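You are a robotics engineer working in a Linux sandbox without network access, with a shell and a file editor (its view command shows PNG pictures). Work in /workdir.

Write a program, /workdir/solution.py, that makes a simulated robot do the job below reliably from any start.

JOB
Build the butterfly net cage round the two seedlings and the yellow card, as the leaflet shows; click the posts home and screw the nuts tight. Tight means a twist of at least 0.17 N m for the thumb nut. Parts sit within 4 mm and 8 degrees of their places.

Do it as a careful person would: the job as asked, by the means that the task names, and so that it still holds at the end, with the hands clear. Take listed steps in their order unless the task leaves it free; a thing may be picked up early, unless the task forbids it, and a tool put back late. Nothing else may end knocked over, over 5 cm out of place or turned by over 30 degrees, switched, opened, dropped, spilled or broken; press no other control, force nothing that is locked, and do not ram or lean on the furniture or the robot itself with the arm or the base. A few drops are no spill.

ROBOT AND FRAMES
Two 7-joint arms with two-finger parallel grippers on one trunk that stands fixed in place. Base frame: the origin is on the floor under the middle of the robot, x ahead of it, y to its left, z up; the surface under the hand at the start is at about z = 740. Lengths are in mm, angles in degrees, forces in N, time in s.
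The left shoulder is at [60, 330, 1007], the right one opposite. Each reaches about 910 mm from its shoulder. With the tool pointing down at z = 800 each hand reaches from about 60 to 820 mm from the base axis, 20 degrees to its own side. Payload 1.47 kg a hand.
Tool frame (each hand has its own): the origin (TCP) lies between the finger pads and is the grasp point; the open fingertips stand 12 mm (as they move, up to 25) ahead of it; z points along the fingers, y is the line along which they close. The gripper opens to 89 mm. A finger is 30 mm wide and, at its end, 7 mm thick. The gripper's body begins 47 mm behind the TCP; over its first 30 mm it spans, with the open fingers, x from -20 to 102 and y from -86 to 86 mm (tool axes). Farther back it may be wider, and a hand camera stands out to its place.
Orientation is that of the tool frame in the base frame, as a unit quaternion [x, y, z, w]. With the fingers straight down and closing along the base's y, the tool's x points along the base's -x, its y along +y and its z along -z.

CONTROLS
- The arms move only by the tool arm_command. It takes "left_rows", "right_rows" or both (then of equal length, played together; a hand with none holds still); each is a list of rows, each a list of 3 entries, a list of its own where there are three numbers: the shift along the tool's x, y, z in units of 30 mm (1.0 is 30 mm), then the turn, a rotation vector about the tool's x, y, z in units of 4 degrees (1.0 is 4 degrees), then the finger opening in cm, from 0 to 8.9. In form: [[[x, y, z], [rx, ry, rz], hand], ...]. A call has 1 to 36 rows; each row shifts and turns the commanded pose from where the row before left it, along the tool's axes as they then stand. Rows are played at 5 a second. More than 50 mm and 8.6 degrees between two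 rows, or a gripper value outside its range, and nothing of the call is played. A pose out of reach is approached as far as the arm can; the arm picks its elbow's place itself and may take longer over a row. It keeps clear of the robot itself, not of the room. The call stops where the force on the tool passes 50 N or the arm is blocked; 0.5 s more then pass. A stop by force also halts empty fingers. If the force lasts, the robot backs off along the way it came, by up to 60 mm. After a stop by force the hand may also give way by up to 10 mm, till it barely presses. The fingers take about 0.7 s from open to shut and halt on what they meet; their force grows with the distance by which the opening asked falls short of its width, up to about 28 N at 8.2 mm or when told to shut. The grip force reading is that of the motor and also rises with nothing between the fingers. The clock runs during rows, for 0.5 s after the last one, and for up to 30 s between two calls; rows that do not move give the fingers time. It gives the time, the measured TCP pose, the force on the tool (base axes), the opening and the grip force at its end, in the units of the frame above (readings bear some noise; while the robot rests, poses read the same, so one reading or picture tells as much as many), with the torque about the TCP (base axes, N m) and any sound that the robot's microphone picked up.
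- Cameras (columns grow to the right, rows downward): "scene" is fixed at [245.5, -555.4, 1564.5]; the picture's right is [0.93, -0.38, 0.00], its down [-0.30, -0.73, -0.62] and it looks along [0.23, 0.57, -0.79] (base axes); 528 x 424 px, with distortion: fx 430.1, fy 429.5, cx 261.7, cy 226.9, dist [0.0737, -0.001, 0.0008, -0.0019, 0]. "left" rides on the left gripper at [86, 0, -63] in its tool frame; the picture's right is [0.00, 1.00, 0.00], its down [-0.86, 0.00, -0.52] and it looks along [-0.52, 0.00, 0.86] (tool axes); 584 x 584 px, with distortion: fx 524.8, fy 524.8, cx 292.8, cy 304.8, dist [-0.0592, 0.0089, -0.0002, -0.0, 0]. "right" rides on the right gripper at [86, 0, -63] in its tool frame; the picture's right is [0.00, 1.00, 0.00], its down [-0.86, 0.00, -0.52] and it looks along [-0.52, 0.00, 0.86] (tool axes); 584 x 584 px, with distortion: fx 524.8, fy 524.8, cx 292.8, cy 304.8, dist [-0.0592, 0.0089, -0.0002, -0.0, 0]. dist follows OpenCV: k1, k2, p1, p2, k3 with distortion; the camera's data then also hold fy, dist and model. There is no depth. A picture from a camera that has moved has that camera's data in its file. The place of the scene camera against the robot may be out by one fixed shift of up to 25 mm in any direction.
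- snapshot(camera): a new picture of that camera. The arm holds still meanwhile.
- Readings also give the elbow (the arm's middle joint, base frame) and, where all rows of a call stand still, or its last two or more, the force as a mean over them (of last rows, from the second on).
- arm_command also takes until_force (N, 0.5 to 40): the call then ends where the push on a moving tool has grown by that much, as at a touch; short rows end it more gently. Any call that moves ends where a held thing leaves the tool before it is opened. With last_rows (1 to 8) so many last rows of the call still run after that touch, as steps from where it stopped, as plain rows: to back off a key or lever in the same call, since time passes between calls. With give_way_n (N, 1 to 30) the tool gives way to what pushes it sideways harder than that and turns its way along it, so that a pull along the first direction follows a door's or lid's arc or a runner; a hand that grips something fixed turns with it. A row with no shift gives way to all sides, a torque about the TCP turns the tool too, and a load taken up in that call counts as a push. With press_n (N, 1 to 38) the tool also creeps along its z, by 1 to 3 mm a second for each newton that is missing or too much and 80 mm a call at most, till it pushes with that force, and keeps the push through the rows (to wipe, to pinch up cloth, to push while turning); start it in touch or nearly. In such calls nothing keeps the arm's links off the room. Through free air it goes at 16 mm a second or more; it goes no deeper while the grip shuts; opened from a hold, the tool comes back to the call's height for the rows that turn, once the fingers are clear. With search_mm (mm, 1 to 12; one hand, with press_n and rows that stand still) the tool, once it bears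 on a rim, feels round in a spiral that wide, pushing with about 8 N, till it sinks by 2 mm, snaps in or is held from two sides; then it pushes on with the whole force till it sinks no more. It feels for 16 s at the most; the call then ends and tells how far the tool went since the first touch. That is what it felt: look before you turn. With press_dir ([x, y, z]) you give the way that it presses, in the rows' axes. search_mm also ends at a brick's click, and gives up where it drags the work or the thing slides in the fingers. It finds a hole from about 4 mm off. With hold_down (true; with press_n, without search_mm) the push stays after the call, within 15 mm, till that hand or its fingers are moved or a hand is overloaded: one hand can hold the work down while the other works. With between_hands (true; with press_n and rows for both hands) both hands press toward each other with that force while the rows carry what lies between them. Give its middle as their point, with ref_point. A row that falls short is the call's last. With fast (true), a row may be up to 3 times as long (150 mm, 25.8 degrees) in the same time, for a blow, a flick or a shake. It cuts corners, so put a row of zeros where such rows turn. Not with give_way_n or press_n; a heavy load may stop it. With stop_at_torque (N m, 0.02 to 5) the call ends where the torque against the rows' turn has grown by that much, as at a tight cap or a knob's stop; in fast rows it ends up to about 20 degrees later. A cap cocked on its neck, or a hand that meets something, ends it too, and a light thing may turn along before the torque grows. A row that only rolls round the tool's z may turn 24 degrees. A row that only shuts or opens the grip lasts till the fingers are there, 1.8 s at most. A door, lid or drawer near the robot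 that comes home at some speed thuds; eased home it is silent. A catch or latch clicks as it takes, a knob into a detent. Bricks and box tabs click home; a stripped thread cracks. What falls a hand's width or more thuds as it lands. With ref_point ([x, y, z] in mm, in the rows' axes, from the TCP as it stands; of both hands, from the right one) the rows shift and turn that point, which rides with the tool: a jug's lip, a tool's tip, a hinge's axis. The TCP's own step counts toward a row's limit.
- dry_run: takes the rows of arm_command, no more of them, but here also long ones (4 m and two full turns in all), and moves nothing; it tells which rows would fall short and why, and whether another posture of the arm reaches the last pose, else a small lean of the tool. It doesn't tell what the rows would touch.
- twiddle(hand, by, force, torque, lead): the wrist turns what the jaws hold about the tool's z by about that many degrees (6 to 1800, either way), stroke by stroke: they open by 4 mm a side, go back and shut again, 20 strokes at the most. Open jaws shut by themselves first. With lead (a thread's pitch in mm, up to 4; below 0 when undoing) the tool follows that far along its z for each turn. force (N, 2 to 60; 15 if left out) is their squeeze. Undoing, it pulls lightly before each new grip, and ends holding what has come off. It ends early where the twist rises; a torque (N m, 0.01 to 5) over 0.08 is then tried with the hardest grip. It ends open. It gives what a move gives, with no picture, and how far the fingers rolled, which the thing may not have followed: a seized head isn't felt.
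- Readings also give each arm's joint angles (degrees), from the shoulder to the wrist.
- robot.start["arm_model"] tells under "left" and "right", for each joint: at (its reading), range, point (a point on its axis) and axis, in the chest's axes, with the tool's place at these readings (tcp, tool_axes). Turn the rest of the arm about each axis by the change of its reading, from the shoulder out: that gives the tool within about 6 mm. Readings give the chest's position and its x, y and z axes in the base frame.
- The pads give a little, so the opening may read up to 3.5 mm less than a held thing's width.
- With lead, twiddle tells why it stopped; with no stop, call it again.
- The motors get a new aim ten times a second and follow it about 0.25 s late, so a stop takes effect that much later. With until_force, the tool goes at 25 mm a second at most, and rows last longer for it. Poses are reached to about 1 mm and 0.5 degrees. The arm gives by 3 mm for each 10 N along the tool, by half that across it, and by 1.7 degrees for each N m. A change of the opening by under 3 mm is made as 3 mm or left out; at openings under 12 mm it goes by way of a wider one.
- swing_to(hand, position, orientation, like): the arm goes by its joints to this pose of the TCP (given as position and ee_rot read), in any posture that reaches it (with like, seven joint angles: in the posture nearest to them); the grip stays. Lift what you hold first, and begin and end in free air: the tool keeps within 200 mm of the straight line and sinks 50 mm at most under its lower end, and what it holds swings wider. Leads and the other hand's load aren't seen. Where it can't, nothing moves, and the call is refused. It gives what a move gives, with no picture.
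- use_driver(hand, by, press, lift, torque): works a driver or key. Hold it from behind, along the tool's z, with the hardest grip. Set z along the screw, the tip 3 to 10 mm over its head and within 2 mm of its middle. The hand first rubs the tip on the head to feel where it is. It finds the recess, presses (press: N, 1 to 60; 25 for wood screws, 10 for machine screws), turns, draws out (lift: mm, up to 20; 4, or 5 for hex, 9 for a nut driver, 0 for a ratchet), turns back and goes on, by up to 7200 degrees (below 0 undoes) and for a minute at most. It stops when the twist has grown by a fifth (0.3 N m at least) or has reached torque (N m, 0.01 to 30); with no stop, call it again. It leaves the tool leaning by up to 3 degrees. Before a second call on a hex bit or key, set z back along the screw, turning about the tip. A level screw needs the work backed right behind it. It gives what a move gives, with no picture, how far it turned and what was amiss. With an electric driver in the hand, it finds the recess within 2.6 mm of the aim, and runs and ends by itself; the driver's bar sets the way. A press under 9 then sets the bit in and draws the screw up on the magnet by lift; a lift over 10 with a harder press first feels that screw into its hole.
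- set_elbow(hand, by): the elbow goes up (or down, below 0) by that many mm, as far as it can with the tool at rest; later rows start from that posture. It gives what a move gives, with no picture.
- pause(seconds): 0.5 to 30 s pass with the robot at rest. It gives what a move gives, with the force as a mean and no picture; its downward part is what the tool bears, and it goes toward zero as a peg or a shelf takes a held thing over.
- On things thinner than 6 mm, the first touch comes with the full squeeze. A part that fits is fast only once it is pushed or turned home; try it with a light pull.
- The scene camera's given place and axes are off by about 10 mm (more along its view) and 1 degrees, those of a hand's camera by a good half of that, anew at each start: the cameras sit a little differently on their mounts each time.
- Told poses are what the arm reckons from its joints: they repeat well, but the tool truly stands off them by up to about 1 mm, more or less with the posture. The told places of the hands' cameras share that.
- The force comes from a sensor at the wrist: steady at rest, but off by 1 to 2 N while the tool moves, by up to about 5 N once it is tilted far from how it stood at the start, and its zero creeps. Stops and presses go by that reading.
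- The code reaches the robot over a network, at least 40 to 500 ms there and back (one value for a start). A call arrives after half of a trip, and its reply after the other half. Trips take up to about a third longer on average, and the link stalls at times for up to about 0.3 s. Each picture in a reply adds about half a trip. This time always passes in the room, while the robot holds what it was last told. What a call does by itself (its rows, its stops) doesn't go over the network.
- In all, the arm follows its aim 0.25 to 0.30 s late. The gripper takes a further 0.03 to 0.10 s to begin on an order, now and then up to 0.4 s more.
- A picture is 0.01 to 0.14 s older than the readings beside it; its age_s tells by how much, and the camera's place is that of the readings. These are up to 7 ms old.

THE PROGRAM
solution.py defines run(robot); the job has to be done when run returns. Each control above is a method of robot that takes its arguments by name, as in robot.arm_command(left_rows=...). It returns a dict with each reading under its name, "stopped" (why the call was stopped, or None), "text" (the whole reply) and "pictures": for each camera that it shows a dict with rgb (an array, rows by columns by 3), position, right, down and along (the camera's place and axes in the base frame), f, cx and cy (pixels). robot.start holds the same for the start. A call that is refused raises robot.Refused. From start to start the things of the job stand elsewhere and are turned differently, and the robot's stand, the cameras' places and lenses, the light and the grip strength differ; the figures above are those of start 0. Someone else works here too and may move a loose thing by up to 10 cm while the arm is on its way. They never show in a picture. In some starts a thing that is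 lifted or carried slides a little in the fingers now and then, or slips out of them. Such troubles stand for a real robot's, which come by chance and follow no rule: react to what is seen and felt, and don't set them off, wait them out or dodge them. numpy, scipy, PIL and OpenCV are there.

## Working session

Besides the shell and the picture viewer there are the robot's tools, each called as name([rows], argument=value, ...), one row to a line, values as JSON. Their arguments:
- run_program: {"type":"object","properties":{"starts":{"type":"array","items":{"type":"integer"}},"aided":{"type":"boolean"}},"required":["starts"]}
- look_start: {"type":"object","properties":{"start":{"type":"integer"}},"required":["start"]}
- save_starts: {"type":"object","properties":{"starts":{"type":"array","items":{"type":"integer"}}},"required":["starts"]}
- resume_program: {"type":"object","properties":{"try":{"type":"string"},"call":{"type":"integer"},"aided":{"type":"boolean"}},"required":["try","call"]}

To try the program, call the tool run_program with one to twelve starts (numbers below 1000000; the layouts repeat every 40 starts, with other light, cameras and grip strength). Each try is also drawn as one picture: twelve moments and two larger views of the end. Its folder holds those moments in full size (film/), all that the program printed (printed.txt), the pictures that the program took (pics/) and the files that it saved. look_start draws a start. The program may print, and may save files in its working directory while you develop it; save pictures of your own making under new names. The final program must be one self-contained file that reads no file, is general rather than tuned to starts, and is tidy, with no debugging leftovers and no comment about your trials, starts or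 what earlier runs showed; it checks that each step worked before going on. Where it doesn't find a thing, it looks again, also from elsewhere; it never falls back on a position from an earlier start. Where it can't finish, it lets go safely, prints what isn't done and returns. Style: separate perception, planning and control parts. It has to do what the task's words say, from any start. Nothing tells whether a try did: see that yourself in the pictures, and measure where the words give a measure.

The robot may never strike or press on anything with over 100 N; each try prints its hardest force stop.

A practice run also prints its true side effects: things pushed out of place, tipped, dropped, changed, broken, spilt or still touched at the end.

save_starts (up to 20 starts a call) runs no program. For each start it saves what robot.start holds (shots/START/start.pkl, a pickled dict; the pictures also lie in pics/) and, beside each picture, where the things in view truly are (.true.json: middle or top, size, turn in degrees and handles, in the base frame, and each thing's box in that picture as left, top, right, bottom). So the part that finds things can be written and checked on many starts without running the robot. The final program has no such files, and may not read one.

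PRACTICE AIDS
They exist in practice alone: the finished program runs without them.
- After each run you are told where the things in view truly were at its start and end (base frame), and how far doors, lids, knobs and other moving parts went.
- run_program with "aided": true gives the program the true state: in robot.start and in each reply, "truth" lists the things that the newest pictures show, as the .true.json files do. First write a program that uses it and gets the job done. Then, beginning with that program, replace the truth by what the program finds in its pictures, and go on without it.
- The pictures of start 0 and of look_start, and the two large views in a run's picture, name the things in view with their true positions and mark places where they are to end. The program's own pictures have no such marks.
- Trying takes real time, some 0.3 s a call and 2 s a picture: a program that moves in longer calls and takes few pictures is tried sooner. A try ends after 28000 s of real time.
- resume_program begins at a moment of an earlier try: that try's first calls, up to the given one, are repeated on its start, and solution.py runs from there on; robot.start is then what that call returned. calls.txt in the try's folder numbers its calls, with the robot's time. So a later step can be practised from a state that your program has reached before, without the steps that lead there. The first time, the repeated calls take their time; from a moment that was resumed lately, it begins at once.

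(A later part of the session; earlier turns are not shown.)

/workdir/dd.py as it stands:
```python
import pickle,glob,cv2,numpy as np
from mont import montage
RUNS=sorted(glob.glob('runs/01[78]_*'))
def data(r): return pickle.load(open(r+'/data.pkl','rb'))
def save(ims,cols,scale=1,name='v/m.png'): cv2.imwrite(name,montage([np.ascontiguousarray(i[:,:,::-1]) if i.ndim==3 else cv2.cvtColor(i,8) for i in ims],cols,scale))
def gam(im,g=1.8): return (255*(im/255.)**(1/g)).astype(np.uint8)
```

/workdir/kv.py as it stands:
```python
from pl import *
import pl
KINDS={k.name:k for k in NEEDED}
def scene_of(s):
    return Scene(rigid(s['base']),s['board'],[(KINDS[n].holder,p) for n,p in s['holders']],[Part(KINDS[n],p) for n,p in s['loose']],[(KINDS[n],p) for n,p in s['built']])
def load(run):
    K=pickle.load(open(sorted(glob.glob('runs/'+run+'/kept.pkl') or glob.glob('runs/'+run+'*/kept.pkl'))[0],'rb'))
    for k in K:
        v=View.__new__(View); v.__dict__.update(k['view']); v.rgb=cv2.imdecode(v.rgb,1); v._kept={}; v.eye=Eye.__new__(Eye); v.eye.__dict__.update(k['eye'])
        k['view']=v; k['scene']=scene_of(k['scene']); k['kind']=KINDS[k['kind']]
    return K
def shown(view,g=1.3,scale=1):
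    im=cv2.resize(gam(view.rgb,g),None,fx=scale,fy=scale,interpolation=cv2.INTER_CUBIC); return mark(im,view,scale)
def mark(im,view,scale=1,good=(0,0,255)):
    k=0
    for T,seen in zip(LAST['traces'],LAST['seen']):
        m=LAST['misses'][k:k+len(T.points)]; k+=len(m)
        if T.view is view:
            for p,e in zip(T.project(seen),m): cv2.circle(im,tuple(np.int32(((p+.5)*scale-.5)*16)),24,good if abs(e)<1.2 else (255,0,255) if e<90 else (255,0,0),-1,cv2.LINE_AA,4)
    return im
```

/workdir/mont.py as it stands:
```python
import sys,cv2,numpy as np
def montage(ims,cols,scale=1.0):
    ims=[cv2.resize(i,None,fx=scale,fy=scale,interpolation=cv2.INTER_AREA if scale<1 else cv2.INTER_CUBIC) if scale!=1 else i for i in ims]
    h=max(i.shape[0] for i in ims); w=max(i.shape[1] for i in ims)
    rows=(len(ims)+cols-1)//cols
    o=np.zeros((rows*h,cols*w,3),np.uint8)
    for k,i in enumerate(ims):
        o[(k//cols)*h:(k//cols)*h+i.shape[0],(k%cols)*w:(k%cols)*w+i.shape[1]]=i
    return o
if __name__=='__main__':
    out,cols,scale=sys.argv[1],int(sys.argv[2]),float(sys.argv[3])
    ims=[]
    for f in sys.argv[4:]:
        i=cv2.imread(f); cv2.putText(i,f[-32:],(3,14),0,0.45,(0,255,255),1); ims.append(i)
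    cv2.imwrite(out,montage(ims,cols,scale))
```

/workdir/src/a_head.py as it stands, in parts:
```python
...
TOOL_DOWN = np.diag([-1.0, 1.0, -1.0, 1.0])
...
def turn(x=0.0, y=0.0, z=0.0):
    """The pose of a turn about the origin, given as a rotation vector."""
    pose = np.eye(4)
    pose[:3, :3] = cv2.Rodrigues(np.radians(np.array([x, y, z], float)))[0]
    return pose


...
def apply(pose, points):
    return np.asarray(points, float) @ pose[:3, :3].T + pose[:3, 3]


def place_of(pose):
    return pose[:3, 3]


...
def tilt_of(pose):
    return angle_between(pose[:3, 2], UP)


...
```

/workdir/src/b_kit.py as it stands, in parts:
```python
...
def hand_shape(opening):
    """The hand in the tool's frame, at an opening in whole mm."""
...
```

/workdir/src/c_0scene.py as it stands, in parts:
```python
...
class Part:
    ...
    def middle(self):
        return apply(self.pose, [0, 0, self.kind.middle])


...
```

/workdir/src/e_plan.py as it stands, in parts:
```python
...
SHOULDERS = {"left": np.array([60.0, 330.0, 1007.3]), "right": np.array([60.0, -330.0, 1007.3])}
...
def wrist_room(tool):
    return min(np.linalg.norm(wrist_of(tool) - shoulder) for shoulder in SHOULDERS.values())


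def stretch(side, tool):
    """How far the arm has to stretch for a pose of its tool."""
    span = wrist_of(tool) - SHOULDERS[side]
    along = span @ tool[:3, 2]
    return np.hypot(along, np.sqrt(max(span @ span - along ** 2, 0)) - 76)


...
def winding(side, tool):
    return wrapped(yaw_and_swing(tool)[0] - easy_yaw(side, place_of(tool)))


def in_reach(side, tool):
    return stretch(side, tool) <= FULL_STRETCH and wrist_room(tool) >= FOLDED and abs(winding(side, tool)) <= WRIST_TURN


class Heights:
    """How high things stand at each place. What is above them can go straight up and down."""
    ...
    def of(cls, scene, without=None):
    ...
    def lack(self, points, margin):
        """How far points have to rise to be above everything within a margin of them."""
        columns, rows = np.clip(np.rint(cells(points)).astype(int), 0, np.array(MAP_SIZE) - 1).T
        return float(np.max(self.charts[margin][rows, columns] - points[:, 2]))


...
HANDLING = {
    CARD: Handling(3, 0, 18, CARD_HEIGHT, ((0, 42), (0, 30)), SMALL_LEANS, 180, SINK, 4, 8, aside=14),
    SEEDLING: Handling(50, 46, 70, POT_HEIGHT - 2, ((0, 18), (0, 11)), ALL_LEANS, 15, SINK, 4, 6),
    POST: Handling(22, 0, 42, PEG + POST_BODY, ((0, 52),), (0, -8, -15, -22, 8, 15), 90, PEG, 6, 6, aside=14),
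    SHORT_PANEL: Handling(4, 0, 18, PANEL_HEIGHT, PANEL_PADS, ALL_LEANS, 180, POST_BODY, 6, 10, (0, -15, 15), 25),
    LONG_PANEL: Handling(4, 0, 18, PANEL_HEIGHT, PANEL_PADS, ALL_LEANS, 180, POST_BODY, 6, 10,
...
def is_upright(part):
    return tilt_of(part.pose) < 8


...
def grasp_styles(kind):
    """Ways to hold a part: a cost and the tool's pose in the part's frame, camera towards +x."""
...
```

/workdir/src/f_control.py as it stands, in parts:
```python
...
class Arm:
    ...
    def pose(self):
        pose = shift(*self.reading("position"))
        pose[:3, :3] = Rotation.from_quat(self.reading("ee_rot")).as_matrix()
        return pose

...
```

View /workdir/runs/036_start109/film.png

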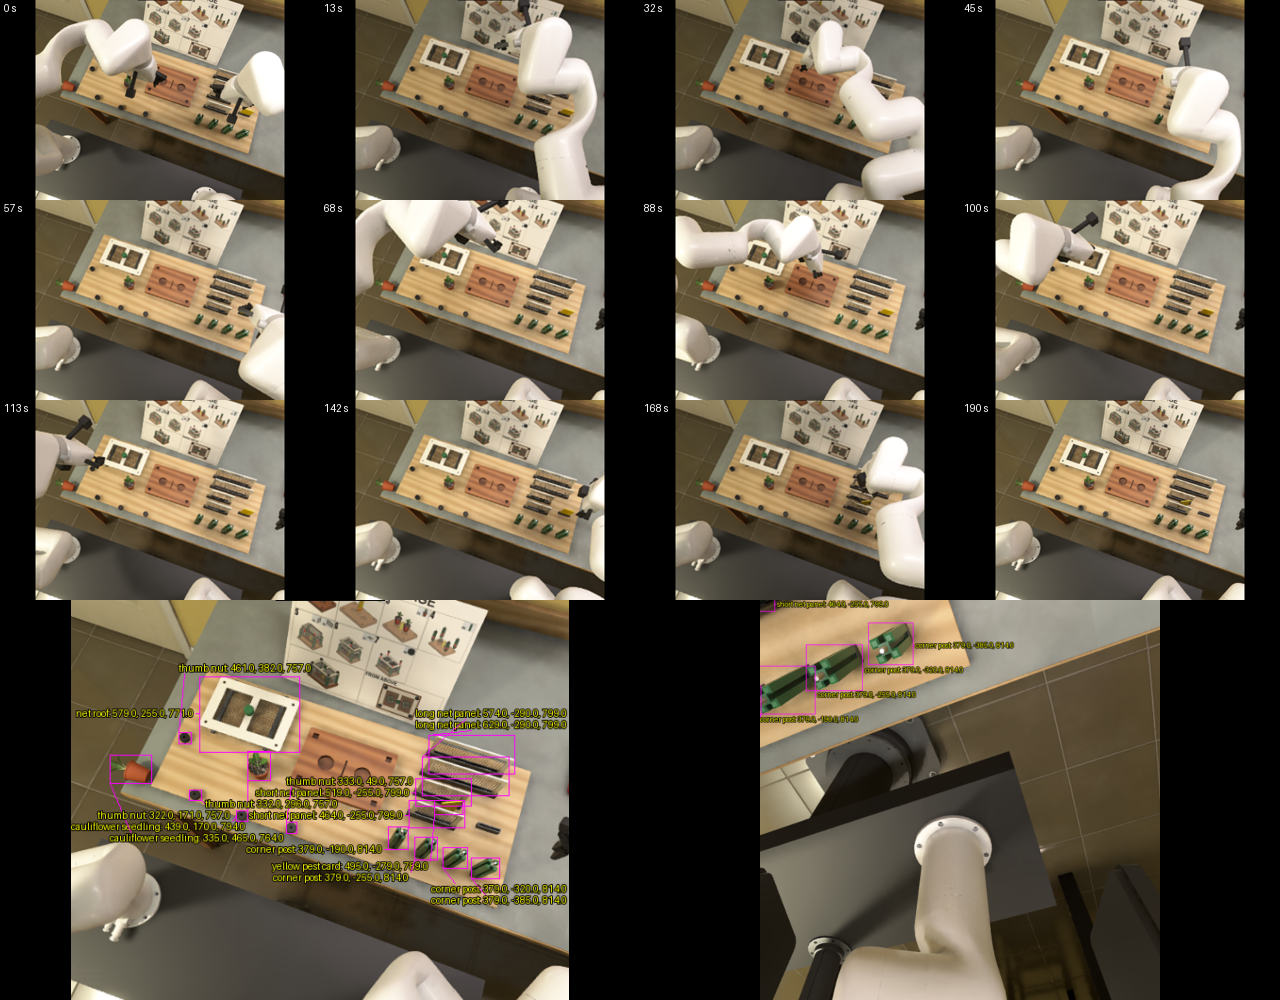

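```bash
cd /workdir && python3 - <<'E'
from dd import *
ims=[cv2.imread('runs/036_start109/pics/%s_right.png'%n)[:,:,::-1] for n in ('136','142')]
save(ims,2,1)
E
grep -n "THUD\|thud\|left the tool" runs/0[23]*/log.txt | cut -c1-170 | tail -40
```

```text
runs/021_start0/log.txt:125:#462 t708    reply arm_command thud stopped in row 7 (left hand): the held thing left the tool; the commanded pose is now the measured one
runs/021_start0/log.txt:166:#641 t981    reply arm_command None stopped in row 5 (left hand): the held thing left the tool; the commanded pose is now the measured one
runs/021_start0/log.txt:171:#708 t1105    reply arm_command None stopped in row 7 (left hand): the held thing left the tool; the commanded pose is now the measured one
runs/021_start29/log.txt:100:#362 t556    reply arm_command None stopped in row 1 (right hand): the held thing left the tool; the commanded pose is now the measured one
runs/023_start0/log.txt:48:#190 t294    reply arm_command None stopped in row 19 (left hand): the held thing left the tool; the commanded pose is now the measured one
runs/023_start0/log.txt:49:#190 t294 MISHAP the left arm did not get there: stopped in row 19 (left hand): the held thing left the tool; the commanded pose is now the mea
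runs/023_start0/log.txt:183:#643 t1086    reply arm_command thud None
runs/024_start51/log.txt:33:#101 t150    reply arm_command None stopped in row 9 (right hand): the held thing left the tool; the commanded pose is now the measured one
runs/027_start90/log.txt:40:#155 t242    reply arm_command None stopped in row 29 (left hand): the held thing left the tool; the commanded pose is now the measured one
runs/027_start90/log.txt:42:#155 t242 MISHAP the left arm did not get there: stopped in row 29 (left hand): the held thing left the tool; the commanded pose is now the me
runs/028_start43/log.txt:127:#537 t834    reply arm_command thud stopped in row 7 (left hand): the held thing left the tool; the commanded pose is now the measured one
runs/028_start43/log.txt:129:#537 t834 MISHAP the left arm did not get there: stopped in row 7 (left hand): the held thing left the tool; the commanded pose is now the me
runs/028_start51/log.txt:119:#523 t694    reply arm_command None stopped in row 11 (right hand): the held thing left the tool; the commanded pose is now the measured one
runs/028_start51/log.txt:121:#523 t694 MISHAP the right arm did not get there: stopped in row 11 (right hand): the held thing left the tool; the commanded pose is now the
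runs/030_start42/log.txt:25:#108 t133    reply arm_command thud, thud None
runs/032_start42/log.txt:1:#29 t195    reply arm_command None stopped in row 2 (right hand): the held thing left the tool; the commanded pose is now the measured one
runs/033_start42/log.txt:1:#8 t156    reply arm_command None stopped in row 6 (right hand): the held thing left the tool; the commanded pose is now the measured one
runs/033_start42/log.txt:2:#30 t193    reply arm_command None stopped in row 5 (right hand): the held thing left the tool; the commanded pose is now the measured one
runs/036_start109/log.txt:24:#106 t166    reply arm_command thud stopped in row 10 (right hand): the held thing left the tool; the commanded pose is now the measured one
runs/036_start109/log.txt:26:#106 t166 MISHAP the right arm did not get there: stopped in row 10 (right hand): the held thing left the tool; the commanded pose is now the
runs/036_start150/log.txt:58:#277 t454    reply arm_command thud stopped in row 7 (left hand): the held thing left the tool; the commanded pose is now the measured one
runs/036_start150/log.txt:60:#277 t454 MISHAP the left arm did not get there: stopped in row 7 (left hand): the held thing left the tool; the commanded pose is now the me
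runs/036_start150/log.txt:149:#778 t1320    reply arm_command thud None
```

View /workdir/v/m.png

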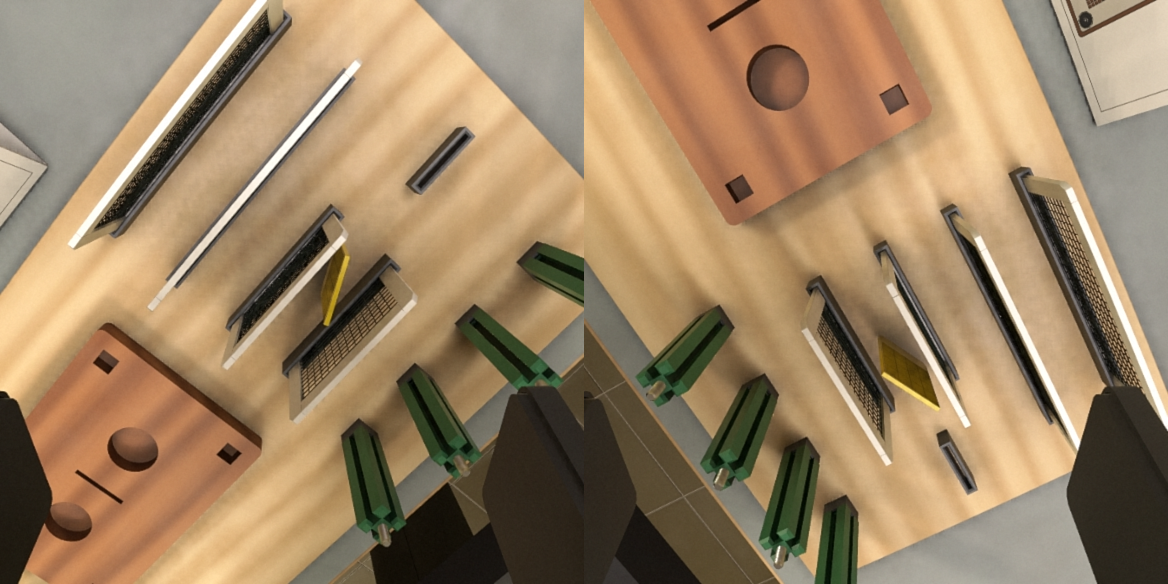

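```bash
cd /workdir && grep -n "found\|calibrated" runs/036_start107/log.txt | cut -c1-200 | grep -i "seedl\|nut\|calib"; tail -32 runs/036_start107/log.txt | grep -v "^ " | cut -c1-220;  echo; grep -n "found\|calibrated" runs/036_start133/log.txt | cut -c1-200 | grep -i "nut\|calib"; tail -42 runs/036_start133/log.txt | grep -v "^ " | cut -c1-220; cat t34.py; cat t35.py
```

```text
3:#24 t36 calibrated right 1.00 0.88 [563.9  80.4 767.7] [-1.1 -1.  -7.7]
4:#63 t85 calibrated left 0.97 0.89 [564.1  79.8 767.3] [1.2 7.3 0.4]
15:#84 t110 found seedling [446.3 538.3 761.5] 80
16:#84 t110 found seedling [513.9 246.2 775.3] 0
17:#84 t110 found thumb nut [405.3 429.9 758.3] 0
18:#84 t110 found thumb nut [385.2 229.  758.3] 0
19:#84 t110 found thumb nut [388.1 177.8 758.3] 0
20:#84 t110 found thumb nut [407.1 525.6 751.5] 90
#149 t229 held [0.87 0.76/34] [-0.7  0.1 -0.1] [0.  0.4 0. ] 49.20
#149 t229 cage [0.93 0.86/105] [-0.2 -0.3 -0.3] 0.02
#157 t242 lowered 0.20 [-0.2 -0.1  0.5] [-0.5 -0.1  0.2]
#165 t252 cage [0.98 0.97/270] [ 0.1 -0.1 -0.3] -0.03
#165 t252 seated seedling [0.63 0.46/17] [-0.2  0.   0.4] [-0.  -0.1 -0. ]
#165 t252 Traceback (most recent call last):
AttributeError: 'NoneType' object has no attribute 'side'


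3:#24 t27 calibrated right 1.00 0.89 [563.8 -70.  767.1] [-3.1  4.  -4.8]
4:#63 t66 calibrated left 0.97 0.91 [564.7 -69.4 767.8] [6.  5.  1.6]
17:#84 t86 found thumb nut [410.9 333.5 758.8] 0
18:#84 t86 found thumb nut [358.3 -43.3 751.9] 46
19:#84 t86 found thumb nut [359.4  67.1 752.6] 56
20:#84 t86 found thumb nut [480.6 375.2 752.1] 47
#189 t239 held [0.71 0.58/30] [ 0.2 -0.  -0.1] [ 0.  -0.4  0. ] 49.50
#189 t239 cage [0.98 0.90/98] [1.3 0.8 0.2] 0.10
#197 t250 lowered 0.49 [0.1 0.  0.2] [ 0.6 -0.   0.5]
#205 t257 cage [0.83 0.64/218] [-0.1  0.   0.1] 0.05
#205 t257 seated seedling [0.72 0.64/25] [-0.3 -0.5  1.3] [ 0.4 -0.3 -0. ]
#207 t275 take thumb nut right 0.70 [346.2  68.3 770.1] 175.07 [ -4.8 -55.7   0. ]
#215 t290 UNWIND right [-84. -18. 134. 119.  23.  48. -71.] 0
#217 t301 swung right [-18.7 -34.   -1.1 117.2  -0.5  96.6   0.3]
#218 t303 unwound [26.  5. 29. 89. -3. 86.  2.]
#221 t310 examined twice thumb nut [0.83 0.73/69] [-0.7 -0.6  0. ] 55.90
#229 t324 gripped 23.10 [-0.3 -0.3 -2.6] [ 0.2  0.1 -0.4] [ 66.  28.   7. 128. -86.  58. 151.]
#234 t332 held [0.80 0.75/22] [-0.3  0.   0.2] [-0. -0. -0.] 23.10
#238 t338 lowered 0.21 [-1.1 -1.4  4.4] [0.5 1.  0.2]
#243 t364 take thumb nut left 2.30 [482.4 380.5 775.6] -108.48 [-36.9  12.3   0. ]
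#253 t378 examined twice thumb nut [0.83 0.76/70] [ 0.6  0.1 -0.2] 44.95
#260 t388 gripped 23.10 [0.2 0.2 0.2] [-0.5  0.2 -0.2] [-38.  29.  18. 118.  24.  60.  37.]
#266 t399 held [0.75 0.63/22] [-0.2  0.1 -1.8] [0.  0.1 0. ] 23.10
#274 t408 lowered -0.76 [-0.3 -0.2  3.3] [ 0.2 -0.3 -0.8]
#275 t409 Traceback (most recent call last):
AttributeError: 'NoneType' object has no attribute 'side'

from pl import *
import time
def surveyed(r):
    d,V=cviews(r); V=[v for v in V if v.tag in('survey','overview')]
    bx,by,_=d['base']; S=Scene(shift(bx,by,768)@turn(z=90)); S.board=find_board(V,S.base)
    for kind in FINDING_ORDER:
        for p in find_parts(kind,V,S,NEEDED[kind]):
            S.loose.append(p)
            if kind.holder: S.holders.append((kind.holder,p.pose))
    return S
def tell(tag,p,M,S,t):
    m=next(iter(M),None)
    print(tag,p.kind.name,round(tilt_of(p.pose)),p.middle.round(),p.pose[:3,2].round(1),m and (m.side[0],round(float(m.cost),1),int(wrist_room(m.pick)),int(wrist_room(S.base@m.target@m.grasp)),round(tilt_of(m.target))),round(time.time()-t),flush=True)
if __name__=='__main__':
  for r in RUNS[int(sys.argv[1])::2]:
    S=surveyed(r)
    for p in list(S.loose):
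        if p.kind is SEEDLING and not is_upright(p):
            t=time.time(); seat=LEAFLET[1][1][0]; tell(r,p,interim_moves(S,p,lambda q:moves(S,[q],seat,0)),S,t)
    S.loose=[p for p in S.loose if p.kind not in (CARD,SEEDLING)]; S.built=[(k,s) for k,ss in LEAFLET[:2] for s in ss]
    later=finished(S)
    for p in later.loose:
        if not is_upright(p) or not can_be_picked(later,p):
            t=time.time(); tell(r,p,interim_moves(S,p,lambda q:can_be_picked(later,q)),S,t)
from t34 import *
for n in (52,70,53,67,66):
    r='runs/018_start%d'%n; S=surveyed(r); print(n,S.board.round(1).tolist())
    pickle.dump(dict(base=S.base,board=S.board,loose=[(p.kind.name,p.pose) for p in S.loose]),open('/tmp/S%d.pkl'%n,'wb'))
    print([(t['name'][:5],t['centre'],t['tilt'],t['foot_top_z']) for t in data(r)['things'] if t['tilt']>5])
    for p in S.loose:
        if is_upright(p): continue
        H=Heights.of(S,p); how=HANDLING[p.kind]; L=[]
        for side in SHOULDERS:
          for c,st in grasp_styles(p.kind):
            for yaw in (0,180):
                T=p.pose@turn(z=yaw)@st
                if T[2,2]<-.45 and in_reach(side,T): L.append((round(H.lack(apply(T,hand_shape(how.wide).skin),2)+1.5,1),side[0],round(float(c),1),round(tilt_of(T@TOOL_DOWN))))
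        print('  ',p.kind.name,p.middle.round(1),round(tilt_of(p.pose)),'lowest',apply(p.pose,p.kind.shape.skin)[:,2].min().round(1),sorted(L)[:5])
```

```bash
cd /workdir && cat src/c_0scene.py src/d_locate.py src/d_mfind.py src/d_nheld.py
```

```text
# ======================================================================================
# The scene: what is known of the things on the table
# ======================================================================================

CELL, MAP_CORNER, MAP_SIZE = 2.0, np.array([100.0, -750.0]), (460, 760)     # maps are seen from above


def cells(points):
    """Column and row of points on a map."""
    return (np.asarray(points)[..., :2] - MAP_CORNER) / CELL


def blank_map(value=0.0):
    return np.full(MAP_SIZE[::-1], value, np.float32)


def paint(chart, points, value):
    cv2.fillConvexPoly(chart, cv2.convexHull(np.int32(np.round(cells(points) * 16))), float(value), shift=4)


def inside(corners, point):
    """How far inside an outline a point lies, seen from above."""
    return cv2.pointPolygonTest(np.float32(corners[:, :2]), (float(point[0]), float(point[1])), True)


def disc(radius):
    size = 2 * int(round(radius / CELL)) + 1
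    return cv2.getStructuringElement(cv2.MORPH_ELLIPSE, (size, size))


@dataclass(eq=False)
class Part:
    kind: Kind
    pose: np.ndarray

    @property
    def middle(self):
        return apply(self.pose, [0, 0, self.kind.middle])


@dataclass
class Scene:
    base: np.ndarray
    board: np.ndarray = None                        # the corners of its top
    holders: list = field(default_factory=list)     # (shape, pose)
    loose: list = field(default_factory=list)       # parts that are still to be used
    built: list = field(default_factory=list)       # (kind, seat on the base)

    @property
    def board_height(self):
        return self.board[0, 2]

    def cage_top(self):
        """The corners of the level on the cage that a part can lie on."""
        if any(kind is ROOF for kind, _ in self.built):
            return apply(self.base, level(oblong(218, 148), POST_BODY + ROOF_PLATE))
        return apply(self.base, level(oblong(230, 160), 0))

    def ground(self, point):
        if inside(self.cage_top(), point) > 0:
            return self.cage_top()[0, 2]
        return self.board_height - (BOARD_HEIGHT if inside(self.board, point) < 0 else 0)

    def cage(self):
        return [(BASE.shape, self.base)] + [(kind.shape, self.base @ seat) for kind, seat in self.built]

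    def around_cage(self, without=None):
        return self.holders + [(part.kind.shape, part.pose) for part in self.loose if part is not without]

    def things(self, without=None):
        return self.cage() + self.around_cage(without)

    def is_taken(self, part):
        """Whether a part would pass through one that is known."""
        for other in self.loose:
            points = apply(inverse(other.pose) @ part.pose, part.kind.shape.skin)
            for solid in other.kind.shape.solids:
                if solid.tint and np.any(np.max(points @ solid.planes[:, :3].T + solid.planes[:, 3], 1) < -1.5):
                    return True
        return False

    def free_levels(self, margin):
        """The heights at which parts may lie, each with a map of where: round the cage and on it."""
        around, on_cage = blank_map(), blank_map()
        paint(around, self.board, 1)
        around = cv2.dilate(around, disc(margin))
        paint(on_cage, self.cage_top(), 1)
        for chart, height in ((around, self.board_height), (on_cage, self.cage_top()[0, 2])):
            for shape, pose in replace(self, holders=[]).things():
                for corners in (apply(pose, solid.corners) for solid in shape.solids if solid.tint):
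                    if chart is around or corners[:, 2].max() > height + 9:
                        paint(chart, corners, 0)
            yield height, chart


@dataclass
class Fit:
    """How well shapes lie on the edges in some views after they were moved."""
    move: np.ndarray
    matched: float
    looked_for: float
    weakest: float              # the share that is matched of the edges that run in the worst direction

    @property
    def share(self):
        return self.matched / max(self.looked_for, 1)

    @property
    def score(self):
        return (self.share + self.weakest) / 2


def fit_shapes(members, views, frame, spread, others=(), reaches=(6, 4, 3, 2)):
    """Move (shape, pose) members as one onto their edges; spread is given in a frame's axes."""
    cameras, frame = [inverse(view.camera) for view in views], rigid(frame)
    pairs = []
    for view, camera in zip(views, cameras):
        around = [*members, *others, (hand_shape(round(view.opening)), view.tool)]
        around = [(shape, camera @ pose) for shape, pose in around]
        pairs += [(view, shape, around[:i] + around[i + 1:]) for i, (shape, _) in enumerate(members)]

    def move(values):
        return frame @ nudge(values[:6]) @ inverse(frame)

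    def seen_at(values):
        moved = move(values)
        return [turn(*aim, 0) @ camera @ moved @ pose
                for camera, aim in zip(cameras, values[6:].reshape(-1, 2)) for _, pose in members]

    aims = [AIM_ERROR if len(views) > 1 else 0] * 2 * len(views)
    values, traces, misses = adjust(pairs, seen_at, [*spread, *aims], reaches=reaches)
    weights = np.concatenate([trace.weight for trace in traces])
    LAST.update(traces=traces, misses=misses, seen=seen_at(values), values=values)  # dev
    matched = weights * (np.abs(misses) < 1.2)
    facing = (np.vstack([trace.across for trace in traces]) @ circle(2, sides=24).T) ** 4
    return Fit(move(values), matched.sum(), weights.sum(), np.min((matched @ facing + 1) / (weights @ facing + 2)))


def likeliest(shape, views, poses, offsets, count):
    """Of all poses moved by all offsets, those whose edges meet the most contrast."""
    scored = []
    for pose in poses:
        total, number = np.zeros(len(offsets)), 0
        for view in views:
            camera = inverse(view.camera)
            trace = Trace(view, shape, camera @ pose, [(hand_shape(round(view.opening)), camera @ view.tool)])
            if len(trace.points):
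                pixels = view.project(apply(pose, trace.points)[:, None, :] + offsets)
                total += trace.contrast(pixels, max(2.0, view.focal[0] / np.linalg.norm(place_of(camera @ pose))))
                number += trace.weight.sum()
        scored.append((total.max() / (number + 10), shift(*offsets[total.argmax()]) @ pose))
    return [pose for _, pose in sorted(scored, key=lambda entry: -entry[0])[:count]]


def grid(x, y, z, step=2.0):
    """Offsets within so many mm along each axis."""
    return np.array(list(itertools.product(*(step * np.arange(-(r // step), r // step + 1) for r in (x, y, z)))))


def top_view(views, mark, z):
    """A colour mark on the level z, seen from above: its mean over the views that show a place."""
    columns, rows = np.meshgrid(*map(np.arange, MAP_SIZE))
    points = level(np.column_stack([columns.ravel(), rows.ravel()]) * CELL + MAP_CORNER, z)
    total, count = blank_map(), blank_map()
    for view in views:
        pixels, unhidden = view.project(points).reshape(*total.shape, 2), view.unhidden()
        total += sample(view.marked(mark) * unhidden, pixels)
        count += sample(unhidden, pixels)
    return total / np.maximum(count, 0.5)


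def spots(chart, look, count, least):
    """Level poses at which a look's outline fits the marks on a map best."""
    reach = int(np.linalg.norm(look.outline, axis=1).max() / CELL) + 6
    best, yaws = blank_map(-1), blank_map()
    for yaw in np.arange(0, max(look.period, 1), np.clip(150 / reach, 3, 12)):
        def filled(ring):
            points = apply(turn(z=yaw), level(ring, 0))[:, :2] / CELL + reach
            return cv2.fillConvexPoly(np.zeros((2 * reach + 1,) * 2, np.float32), np.int32(points * 16), 1, shift=4)

        inside = filled(look.outline) - (0 if look.hole is None else filled(look.hole))
        around = cv2.dilate(inside, disc(8)) - cv2.dilate(inside, disc(2))
        score = cv2.filter2D(chart, -1, inside / inside.sum() - around / around.sum())
        yaws[score > best] = yaw
        best = np.maximum(best, score)
    for _ in range(count):
        _, score, _, (column, row) = cv2.minMaxLoc(best)
        if score < least:
            return
        spot = shift(*(MAP_CORNER + CELL * np.array([column, row]))) @ turn(z=yaws[row, column])
        paint(best, apply(spot, level(look.outline * 1.6 + 5 * np.sign(look.outline), 0)), -1)
        yield spot, score


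def views_of(point, views, count=3):
    """The nearest views that show a point."""
    def shows(view):
        pixel = view.project(point)
        return view.shows(pixel, 15) and sample(view.unhidden(), pixel) > 0.5

    return sorted(filter(shows, views), key=lambda view: np.linalg.norm(place_of(view.camera) - point))[:count]


def fit_part(part, views, scene, guess, reaches=(5, 3, 2)):
    """Fit a loose part near a guess. An upright one keeps its height and stays upright."""
    free = tilt_of(guess) > 1 and len(views) > 1
    spread = [4, 4, 4 * free, 10 * free, 10 * free, 6 * bool(part.kind.period or free)]
    middle = apply(guess, [0, 0, part.kind.middle])
    fit = fit_shapes([(part.kind.shape, guess)], views, shift(*middle), spread, scene.things(part), reaches)
    return fit.move @ guess, fit


def settled(kind, pose, scene):
    """A tilted part, raised out of the ground and, if round, turned about its axis so that its y axis is level."""
    if tilt_of(pose) < 1:
        return pose
    ground = min(map(scene.ground, apply(pose, kind.shape.box.corners)))
    raised = shift(z=max(0, ground - apply(pose, kind.shape.skin)[:, 2].min())) @ pose
    return raised if kind.period else raised @ turn(z=heading(-pose[2, :2]))


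def best_pose(part, views, scene, guesses, within=10):
    """The best fit of a part near any of some poses. An upright one wins where they are close."""
    results = []
    for upright in (True, False):
        poses = [pose for pose in guesses if (tilt_of(pose) < 1) == upright]
        offsets = grid(within, within, 0 if upright or len(views) < 2 else 4)
        for guess in likeliest(part.kind.shape, views, poses, offsets, 2 if upright else 5):
            pose, fit = fit_part(part, views, scene, guess)
            if part.kind in PANELS:         # the seams of its frame are easily taken for its ends
                lengthwise = grid(14, 0, 0, 0.5) @ pose[:3, :3].T
                pose, fit = fit_part(part, views, scene, *likeliest(part.kind.shape, views, [pose], lengthwise, 1))
            results.append((fit.share + 0.04 * upright, settled(part.kind, pose, scene), fit))
        if results and max(result[0] for result in results) > 0.95:
            break
    return max(results, key=lambda result: result[0])[1:]


def find_parts(kind, views, scene, count, strayed=False):
    """Up to so many parts of a kind that are not in the scene yet. A strayed one may be anywhere."""
    levels = list(scene.free_levels(220 if strayed else 75))
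    found = []
    for (height, free), look in itertools.product(levels if strayed and kind is NUT else levels[:1], kind.looks):
        chart = top_view(views, look.mark, height + look.height) * free
        for spot, score in spots(chart, look, 2 * count + 3, 0.2):
            spot[2, 3] = scene.ground(place_of(spot))
            part = Part(kind, spot @ look.poses[0])
            near = views_of(part.middle, views)
            if near:
                part.pose, fit = best_pose(part, near, scene, [spot @ pose for pose in look.poses])
                if DEBUG: print("   ", kind.name, part.middle, round(tilt_of(part.pose)), len(near), round(fit.matched), round(fit.share, 2), round(score,2))  # dev
                if fit.share > 0.6 and fit.matched > 20 and not scene.is_taken(part):
                    found.append((fit.share + 0.4 * score, part))
    parts = []
    for _, part in sorted(found, key=lambda entry: -entry[0]):
        if all(np.linalg.norm(part.middle - other.middle) > 15 for other in parts):
            parts.append(part)
    return parts[:count]


def find_base(view, table_height):
    """The base's rough pose, or None. Its colour tells the camera's colour cast."""
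    look = BASE.looks[0]
    chart = top_view([view], look.mark, table_height + BOARD_HEIGHT + look.height)
    patch = level(np.array([(x, y) for x in range(-100, 101, 10) for y in (-40, -30, 30, 40)]), 0)
    for spot, _ in spots(chart, look, 4, 0.05):
        guess = shift(z=table_height + BOARD_HEIGHT) @ spot @ look.poses[0]
        view.eye.white = np.maximum(np.median(sample(view.rgb, view.project(apply(guess, patch))), 0), 1) / BASE_COLOUR
        fit = fit_shapes([(BASE.shape, guess)], [view], guess, [10, 10, 20, 0, 0, 4], reaches=(12, 8, 5, 3, 2))
        if fit.share > 0.6 and fit.matched > 200:
            return fit.move @ guess
    return None


def find_board(views, base):
    """The corners of the top of the board that the base stands on."""
    z = base[2, 3] - BASE_HEIGHT
    chart = cv2.morphologyEx(np.uint8(top_view(views, "board", z) > 0.45), cv2.MORPH_OPEN, disc(6))
    paint(chart, apply(base, level(oblong(250, 180), 0)), 1)
    labels = cv2.connectedComponents(chart)[1]
    column, row = np.int32(cells(place_of(base)))
    points = np.argwhere(labels == labels[row, column])[:, ::-1]
    return level(cv2.boxPoints(cv2.minAreaRect(np.float32(points))) * CELL + MAP_CORNER, z)


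def mount_by_fingers(view):
    """The nudge of a camera on its hand that puts the half-open fingers where a view shows them."""
    outline, told = finger_outline(view.opening), view.eye.told_mount
    trace, tries = Trace(view, outline, inverse(told)), []
    for z in range(-27, 28, 3):
        offsets = grid(22, 22, 0, 0.5) + z * UP
        contrast = trace.contrast(view.pixels(apply(inverse(told), trace.points)[:, None, :] - offsets), 3)
        tries.append(adjust([(view, outline, [])], lambda values: [inverse(told @ nudge(values))],
                            [10, 10, 20, 0, 0, 1], [*offsets[contrast.argmax()], 0, 0, 0], (8, 6, 4, 3)))
    return max(tries, key=lambda result: np.sum(np.abs(result[2]) < 1))[0]


def calibrate(views, table_height):
    """Find a camera's true place on its hand from views of the base; the first shows half-open fingers.

    Returns the base's pose, or None if the fingers' and the base's edges agree on no place.
    """
    def seen_at(values):
        mount, moved = eye.told_mount @ nudge(values[:6]), base @ nudge(values[6:12])
        cameras = [view.tool @ nudge(error) @ mount for view, error in zip(views, values[12:].reshape(-1, 6))]
        return [inverse(mount)] + [inverse(camera) @ moved for camera in cameras]

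    eye, rough = views[0].eye, mount_by_fingers(views[0])
    eye.mount = eye.told_mount @ nudge(rough)
    pairs = [(views[0], finger_outline(views[0].opening), [])]
    pairs += [(view, BASE.shape, [(hand_shape(round(view.opening)), inverse(eye.mount))]) for view in views]
    spread = [10, 10, 20, 1, 1, 1, 10, 10, 10, 0.05, 0.05, 3] + [0.7, 0.7, 0.7, 0.05, 0.05, 0.05] * len(views)
    for base in (find_base(view, table_height) for view in views):
        if base is not None:
            start = np.concatenate([rough, np.zeros(len(spread) - 6)])
            values, traces, misses = adjust(pairs, seen_at, spread, start, (20, 14, 9, 6, 4, 3, 2))
            fingers, *others = np.split(np.abs(misses) < 1, np.cumsum([len(trace.points) for trace in traces])[:-1])
            LAST.update(shares=(np.mean(fingers), min(map(np.mean, others))))  # dev
            if np.mean(fingers) > 0.8 and min(map(np.mean, others)) > 0.55:
                eye.mount = eye.told_mount @ nudge(values[:6])
                return base @ nudge(values[6:12])
    eye.mount = eye.told_mount
    return None


def fit_held(kind, view, held, slack):
    """A part's pose in the tool's frame, and the fit. It may have swung, or slid down by up to slack."""
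    shape, pads = kind.held_shape or kind.shape, view.tool @ shift(z=tip_depth(view.opening) - 10)
    pads = shift(*place_of(pads)) @ turn(z=heading(pads[:3, 1]) - 90)

    def fitted(pose, slide=3):
        spread = [0.7, 0.3, slide, 0.3, 1.5, 2 if kind is ROOF else 0.3]
        fit = fit_shapes([(shape, pose)], [view], pads, spread, reaches=(10, 6, 4, 2))
        moved = fit.move @ pose @ inverse(view.tool @ held)
        doubt = 0.012 * np.linalg.norm(turn_of(moved)) + 0.006 * distance(moved @ pads, pads)
        return fit.score - doubt, inverse(view.tool) @ fit.move @ pose, fit

    results = [fitted(view.tool @ held, 1)]
    if results[0][2].score < 0.8:
        results += [fitted(shift(z=-slide) @ view.tool @ held) for slide in np.arange(3, slack + 2, 4)]
        swung = [pads @ turn(y=y, z=z) @ inverse(pads) @ view.tool @ held
                 for y in range(-18, 19, 3) for z in (range(-9, 10, 3) if kind is ROOF else [0])]
        slides = (grid(3, 0, slack / 2 + 2, 1.0) - slack / 2 * UP) @ pads[:3, :3].T
        results += [fitted(pose) for pose in likeliest(shape, [view], swung, slides, 4)]
    return max(results, key=lambda result: result[0] + 0.04 * (result is results[0]))[1:]


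def fit_cage(view, scene, base, others=()):
    """Fit the base and its posts, or else the roof, near a guess; returns the base's pose and the fit."""
    cage = replace(scene, base=base).cage()
    firm = ([member for member in cage if member[0] is ROOF.shape]
            or [member for member in cage if member[0] in (BASE.shape, POST.shape)])
    around = [member for member in cage if all(member is not other for other in firm)]
    reach = np.clip(2000 / (view.camera[2, 3] - firm[-1][1][2, 3]), 8, 18)
    fit = fit_shapes(firm, [view], base, [3, 3, 0.7, 0, 0, 1.5], [*around, *scene.around_cage(), *others],
                     np.geomspace(reach, 2, 5))
    return fit.move @ base, fit


def search_cage(view, scene, within, others=()):
    """The best fit of the cage within some mm of where it was."""
    kind, seat = next((entry for entry in scene.built if entry[0] is ROOF), (BASE, shift()))
    turned = [scene.base @ turn(z=by) @ seat for by in np.arange(-within / 4, within / 4 + 0.1, 1.5)]
    guesses = likeliest(kind.shape, [view], turned, grid(within, within, 0, 1.0 if within < 20 else 2.5), 3)
    results = [fit_cage(view, scene, guess @ inverse(seat), others) for guess in guesses]
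    return max(results, key=lambda result: result[1].score)


def fit_seated(kind, seat, view, scene):
    """Fit a part that should sit at a seat; returns how far it is off, as a pose, and the fit."""
    pose = scene.base @ seat
    around = replace(scene, built=[entry for entry in scene.built if entry[1] is not seat]).things()
    spread = [1, 1, 2, 1, 1, 2 * bool(kind.period)]
    plays = {NUT: [shift(z=4)], CARD: [turned_about(9 * UP, (by, 0, 0), shift()) for by in (-6, -3, 3, 6)]}
    fits = [(fit_shapes([(kind.shape, guess)], [view], guess, spread, around), guess)
            for guess in (pose @ play for play in [shift(), *plays.get(kind, [])])]
    fit, guess = max(fits, key=lambda entry: entry[0].score)
    return inverse(pose) @ fit.move @ guess, fit
```

```bash
cd /workdir && cat > t36.py <<'E'
from kv import *
import time
run=sys.argv[1]
K=load(run); S=K[-1]['scene']; print(K[-1]['tag'],S.board.round().tolist(), place_of(S.base))
for p in S.loose:
    if is_upright(p): continue
    H=Heights.of(S,p); how=HANDLING[p.kind]; L=[]
    for side in SHOULDERS:
      for c,st in grasp_styles(p.kind):
        for yaw in (0,180):
            T=p.pose@turn(z=yaw)@st
            if T[2,2]<-.3: L.append((round(H.lack(apply(T,hand_shape(how.wide).skin),2)+1.5,1),side[0],round(float(c),1),round(tilt_of(T@TOOL_DOWN)),bool(in_reach(side,T)),int(stretch(side,T)),int(winding(side,T)),int(wrist_room(T))))
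    print('  ',p.kind.name,p.middle.round(1),round(tilt_of(p.pose)),p.pose[:3,2].round(2),'lowest',apply(p.pose,p.kind.shape.skin)[:,2].min().round(1))
    for l in sorted(L,key=lambda l:(not l[4],l[0]))[:10]: print('     ',l)
    print('     ..');
    for l in sorted(L)[:5]: print('     ',l)
    print([ (t['name'],t['centre'],t.get('tilt')) for t in K[-1]['truth'] if np.linalg.norm(np.array(t['centre'])-p.middle)<30])
E
python3 t36.py 036_start107; python3 t36.py 036_start133
```

```text
seated [[366.0, 510.0, 749.0], [369.0, -351.0, 749.0], [720.0, -350.0, 749.0], [718.0, 511.0, 749.0]] [564.1   79.86 767.22]
   seedling [446.3 538.3 761.5] 80 [-0.25  0.95  0.17] lowest 739.2
      (-0.0, 'l', 1.2, 72, True, 523, -107, 587)
      (0.2, 'l', 1.4, 65, True, 506, -107, 572)
      (1.1, 'l', 1.7, 58, True, 489, -107, 557)
      (1.6, 'l', 2.2, 35, True, 433, 73, 506)
      (1.6, 'l', 2.6, 35, True, 433, -106, 506)
      (2.2, 'l', 2.0, 50, True, 469, -107, 539)
      (2.8, 'l', 2.4, 28, True, 418, 73, 492)
      (2.8, 'l', 2.9, 28, True, 418, -106, 492)
      (3.2, 'l', 2.0, 42, True, 450, 72, 522)
      (3.2, 'l', 2.4, 42, True, 450, -107, 522)
     ..
      (-0.0, 'l', 1.2, 72, True, 523, -107, 587)
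      (-0.0, 'r', 1.2, 72, False, 1134, -142, 587)
      (0.2, 'l', 1.4, 65, True, 506, -107, 572)
      (0.2, 'r', 1.4, 65, False, 1116, -142, 572)
      (1.1, 'l', 1.7, 58, True, 489, -107, 557)
[('cauliflower seedling', [442.0, 555.0, 763.0], 80)]
   thumb nut [407.1 525.6 751.5] 90 [ 0.5   0.86 -0.01] lowest 739.3
      (39.4, 'l', 4.9, 30, True, 221, 31, 287)
      (40.0, 'l', 3.9, 30, True, 226, 31, 293)
      (40.2, 'l', 5.4, 45, True, 204, 32, 260)
      (40.2, 'l', 5.4, 45, True, 208, 30, 265)
      (40.3, 'l', 4.5, 15, True, 260, 31, 334)
      (40.4, 'l', 4.5, 15, True, 276, 30, 350)
      (40.6, 'l', 3.4, 15, True, 268, 30, 342)
      (40.7, 'l', 4.9, 30, True, 232, 30, 299)
      (40.9, 'l', 3.1, 30, True, 445, 30, 512)
      (41.0, 'l', 4.3, 45, True, 206, 31, 263)
     ..
      (39.4, 'l', 4.9, 30, True, 221, 31, 287)
      (39.4, 'l', 6.1, 30, False, 221, -148, 287)
      (39.4, 'r', 4.9, 30, False, 720, -8, 287)
      (39.4, 'r', 6.1, 30, False, 720, 171, 287)
      (39.5, 'l', 6.1, 30, False, 232, -149, 299)
[('thumb nut', [406.0, 525.0, 752.0], 90)]
hover [[370.0, -500.0, 750.0], [720.0, -500.0, 750.0], [720.0, 360.0, 750.0], [370.0, 360.0, 750.0]] [557.09 -73.84 767.82]
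   thumb nut [358.3 -43.3 751.9] 46 [-0.58  0.42  0.7 ] lowest 739.7
      (2.0, 'l', 3.2, 1, True, 408, 14, 415)
      (2.0, 'r', 2.7, 1, True, 339, 101, 415)
      (2.0, 'r', 3.2, 1, True, 339, -78, 415)
      (2.1, 'l', 2.1, 1, True, 398, 15, 413)
      (2.1, 'l', 3.2, 1, True, 388, 15, 411)
      (2.1, 'r', 1.6, 1, True, 337, 99, 413)
      (2.1, 'r', 2.7, 1, True, 335, 98, 411)
      (2.1, 'r', 2.1, 1, True, 337, -80, 413)
      (2.1, 'r', 3.2, 1, True, 335, -81, 411)
      (2.3, 'l', 2.9, 8, True, 377, 14, 410)
     ..
      (2.0, 'l', 2.7, 1, False, 408, -165, 415)
      (2.0, 'l', 3.2, 1, True, 408, 14, 415)
      (2.0, 'r', 2.7, 1, True, 339, 101, 415)
      (2.0, 'r', 3.2, 1, True, 339, -78, 415)
      (2.1, 'l', 1.6, 1, False, 398, -164, 413)
[('thumb nut', [358.0, -44.0, 750.0], 44)]
```

```bash
cd /workdir && sed -n '/^#593/,/^#797/p' runs/036_start150/log.txt | cut -c1-200; python3 - <<'E'
from kv import *
K=load('036_start150')
sel=[k for k in K if 593<=k['call']<=800]
for k in sel:
    print(k['tag'],k['call'],k['kind'].name,[(t['centre'],t['tilt']) for t in k['truth'] if 'long' in t['name']])
save([gam(k['view'].rgb,1.3) for k in sel],3,0.75)
E
```

```text
#593 t977 take long panel right 0.40 [ 578.8 -222.6  837.6] -90.09 [ 0. -0.  0.]
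#598 t986 examined long panel [0.94 0.50/78] [ 0.8 -0.7  0. ] [ 0.  0. -0.]
#615 t1013 gripped 3.70 [ 0.4 -0.8  0.7] [-0.3  1.1 -0.5] [ 14.  20.  -3. 113.   2.  46. -79.]
#620 t1020 held [0.81 0.72/24] [ 9.9  0.1 -2.4] [ 0.  -5.1 -0.4] 3.70
#620 t1020 cage [0.58 0.42/40] [ 0.1 -0.1 -0.1] -0.03
#625 t1026 cage [0.80 0.64/107] [-0.1  0.1 -0.8] -0.11
#629 t1033 held [0.74 0.65/22] [ 9.8  0.2 -2. ] [-0.  -5.  -0.4] 3.70
#629 t1033 cage [0.42 0.34/16] [-5.1  5.7 -0.1] -1.50
#636 t1049 lowered 12.47 [0.3 0.4 0.8] [-1.  -1.  12.5]
#637 t1067 searched 7.87 [-1.5 -5.2  7.9]
#638 t1068 lowered 8.07
#639 t1071 pressed 7.67 [ 0.2 -0.4  8.7]
#647 t1080 cage [0.87 0.63/105] [-8.4 -8.3  0.2] 4.05
#647 t1080 seated long panel [0.30 0.14/17] [-0.  -0.2 -0. ] [ 0.4 -0.  -3.4]
#652 t1087 cage [0.69 0.65/108] [-0.2  0.3 -0.3] -0.10
#652 t1087 seated long panel [0.17 0.14/14] [-0.  -0.4 -0. ] [ 0.6 -0.   1.8]
#665 t1119 swung left [-25.2 -29.8  -2.6 114.4  -1.2  95.6  -7.4]
#756 t1288 cage [0.83 0.80/159] [-1.1  0.5  0.1] 0.01
#756 t1288 take roof left 0.00 [528.9 305.3 790. ] 164.94 [ 0. -0.  0.]
#761 t1295 examined roof [0.99 0.97/317] [ 0.8 -0.4  0. ] [ 0.  0. -0.]
#775 t1315 gripped 24.80 [-1.  -0.1  0.7] [-0.2  0.1  0.2] [  6.  16.  -2. 129.   1.  35. -13.]
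#778 t1320    reply arm_command thud None
#780 t1322 held [0.79 0.46/63] [-0.3 -0.6  0.6] [-0.3  0.2  0.5] 24.80
#788 t1336 lowered 2.38 [-1.1  0.1  1.3] [0.8 0.3 2.4]
#796 t1346 cage [0.87 0.78/252] [0.4 0.6 1.8] 0.04
#796 t1346 seated roof [0.87 0.78/251] [ 0.  -0.1  0.1] [0.1 0.  0. ]
#797 t1346 take thumb nut left -0.30 [364. 210. 778.] 162.00 [ 0.  0. -0.]
hover 620 long panel [([405.0, 31.0, 978.0], 0), ([526.0, 32.0, 817.0], 0)]
hover 629 long panel [([407.0, 27.0, 981.0], 5), ([526.0, 32.0, 817.0], 0)]
seated 647 long panel [([406.0, 2.0, 866.0], 50), ([516.0, 28.0, 817.0], 0)]
seated 652 long panel [([406.0, 2.0, 866.0], 50), ([516.0, 28.0, 817.0], 0)]
hover 780 roof [([292.0, -15.0, 752.0], 90), ([516.0, 28.0, 817.0], 0)]
seated 796 roof [([292.0, -15.0, 752.0], 90), ([516.0, 28.0, 817.0], 0)]
```

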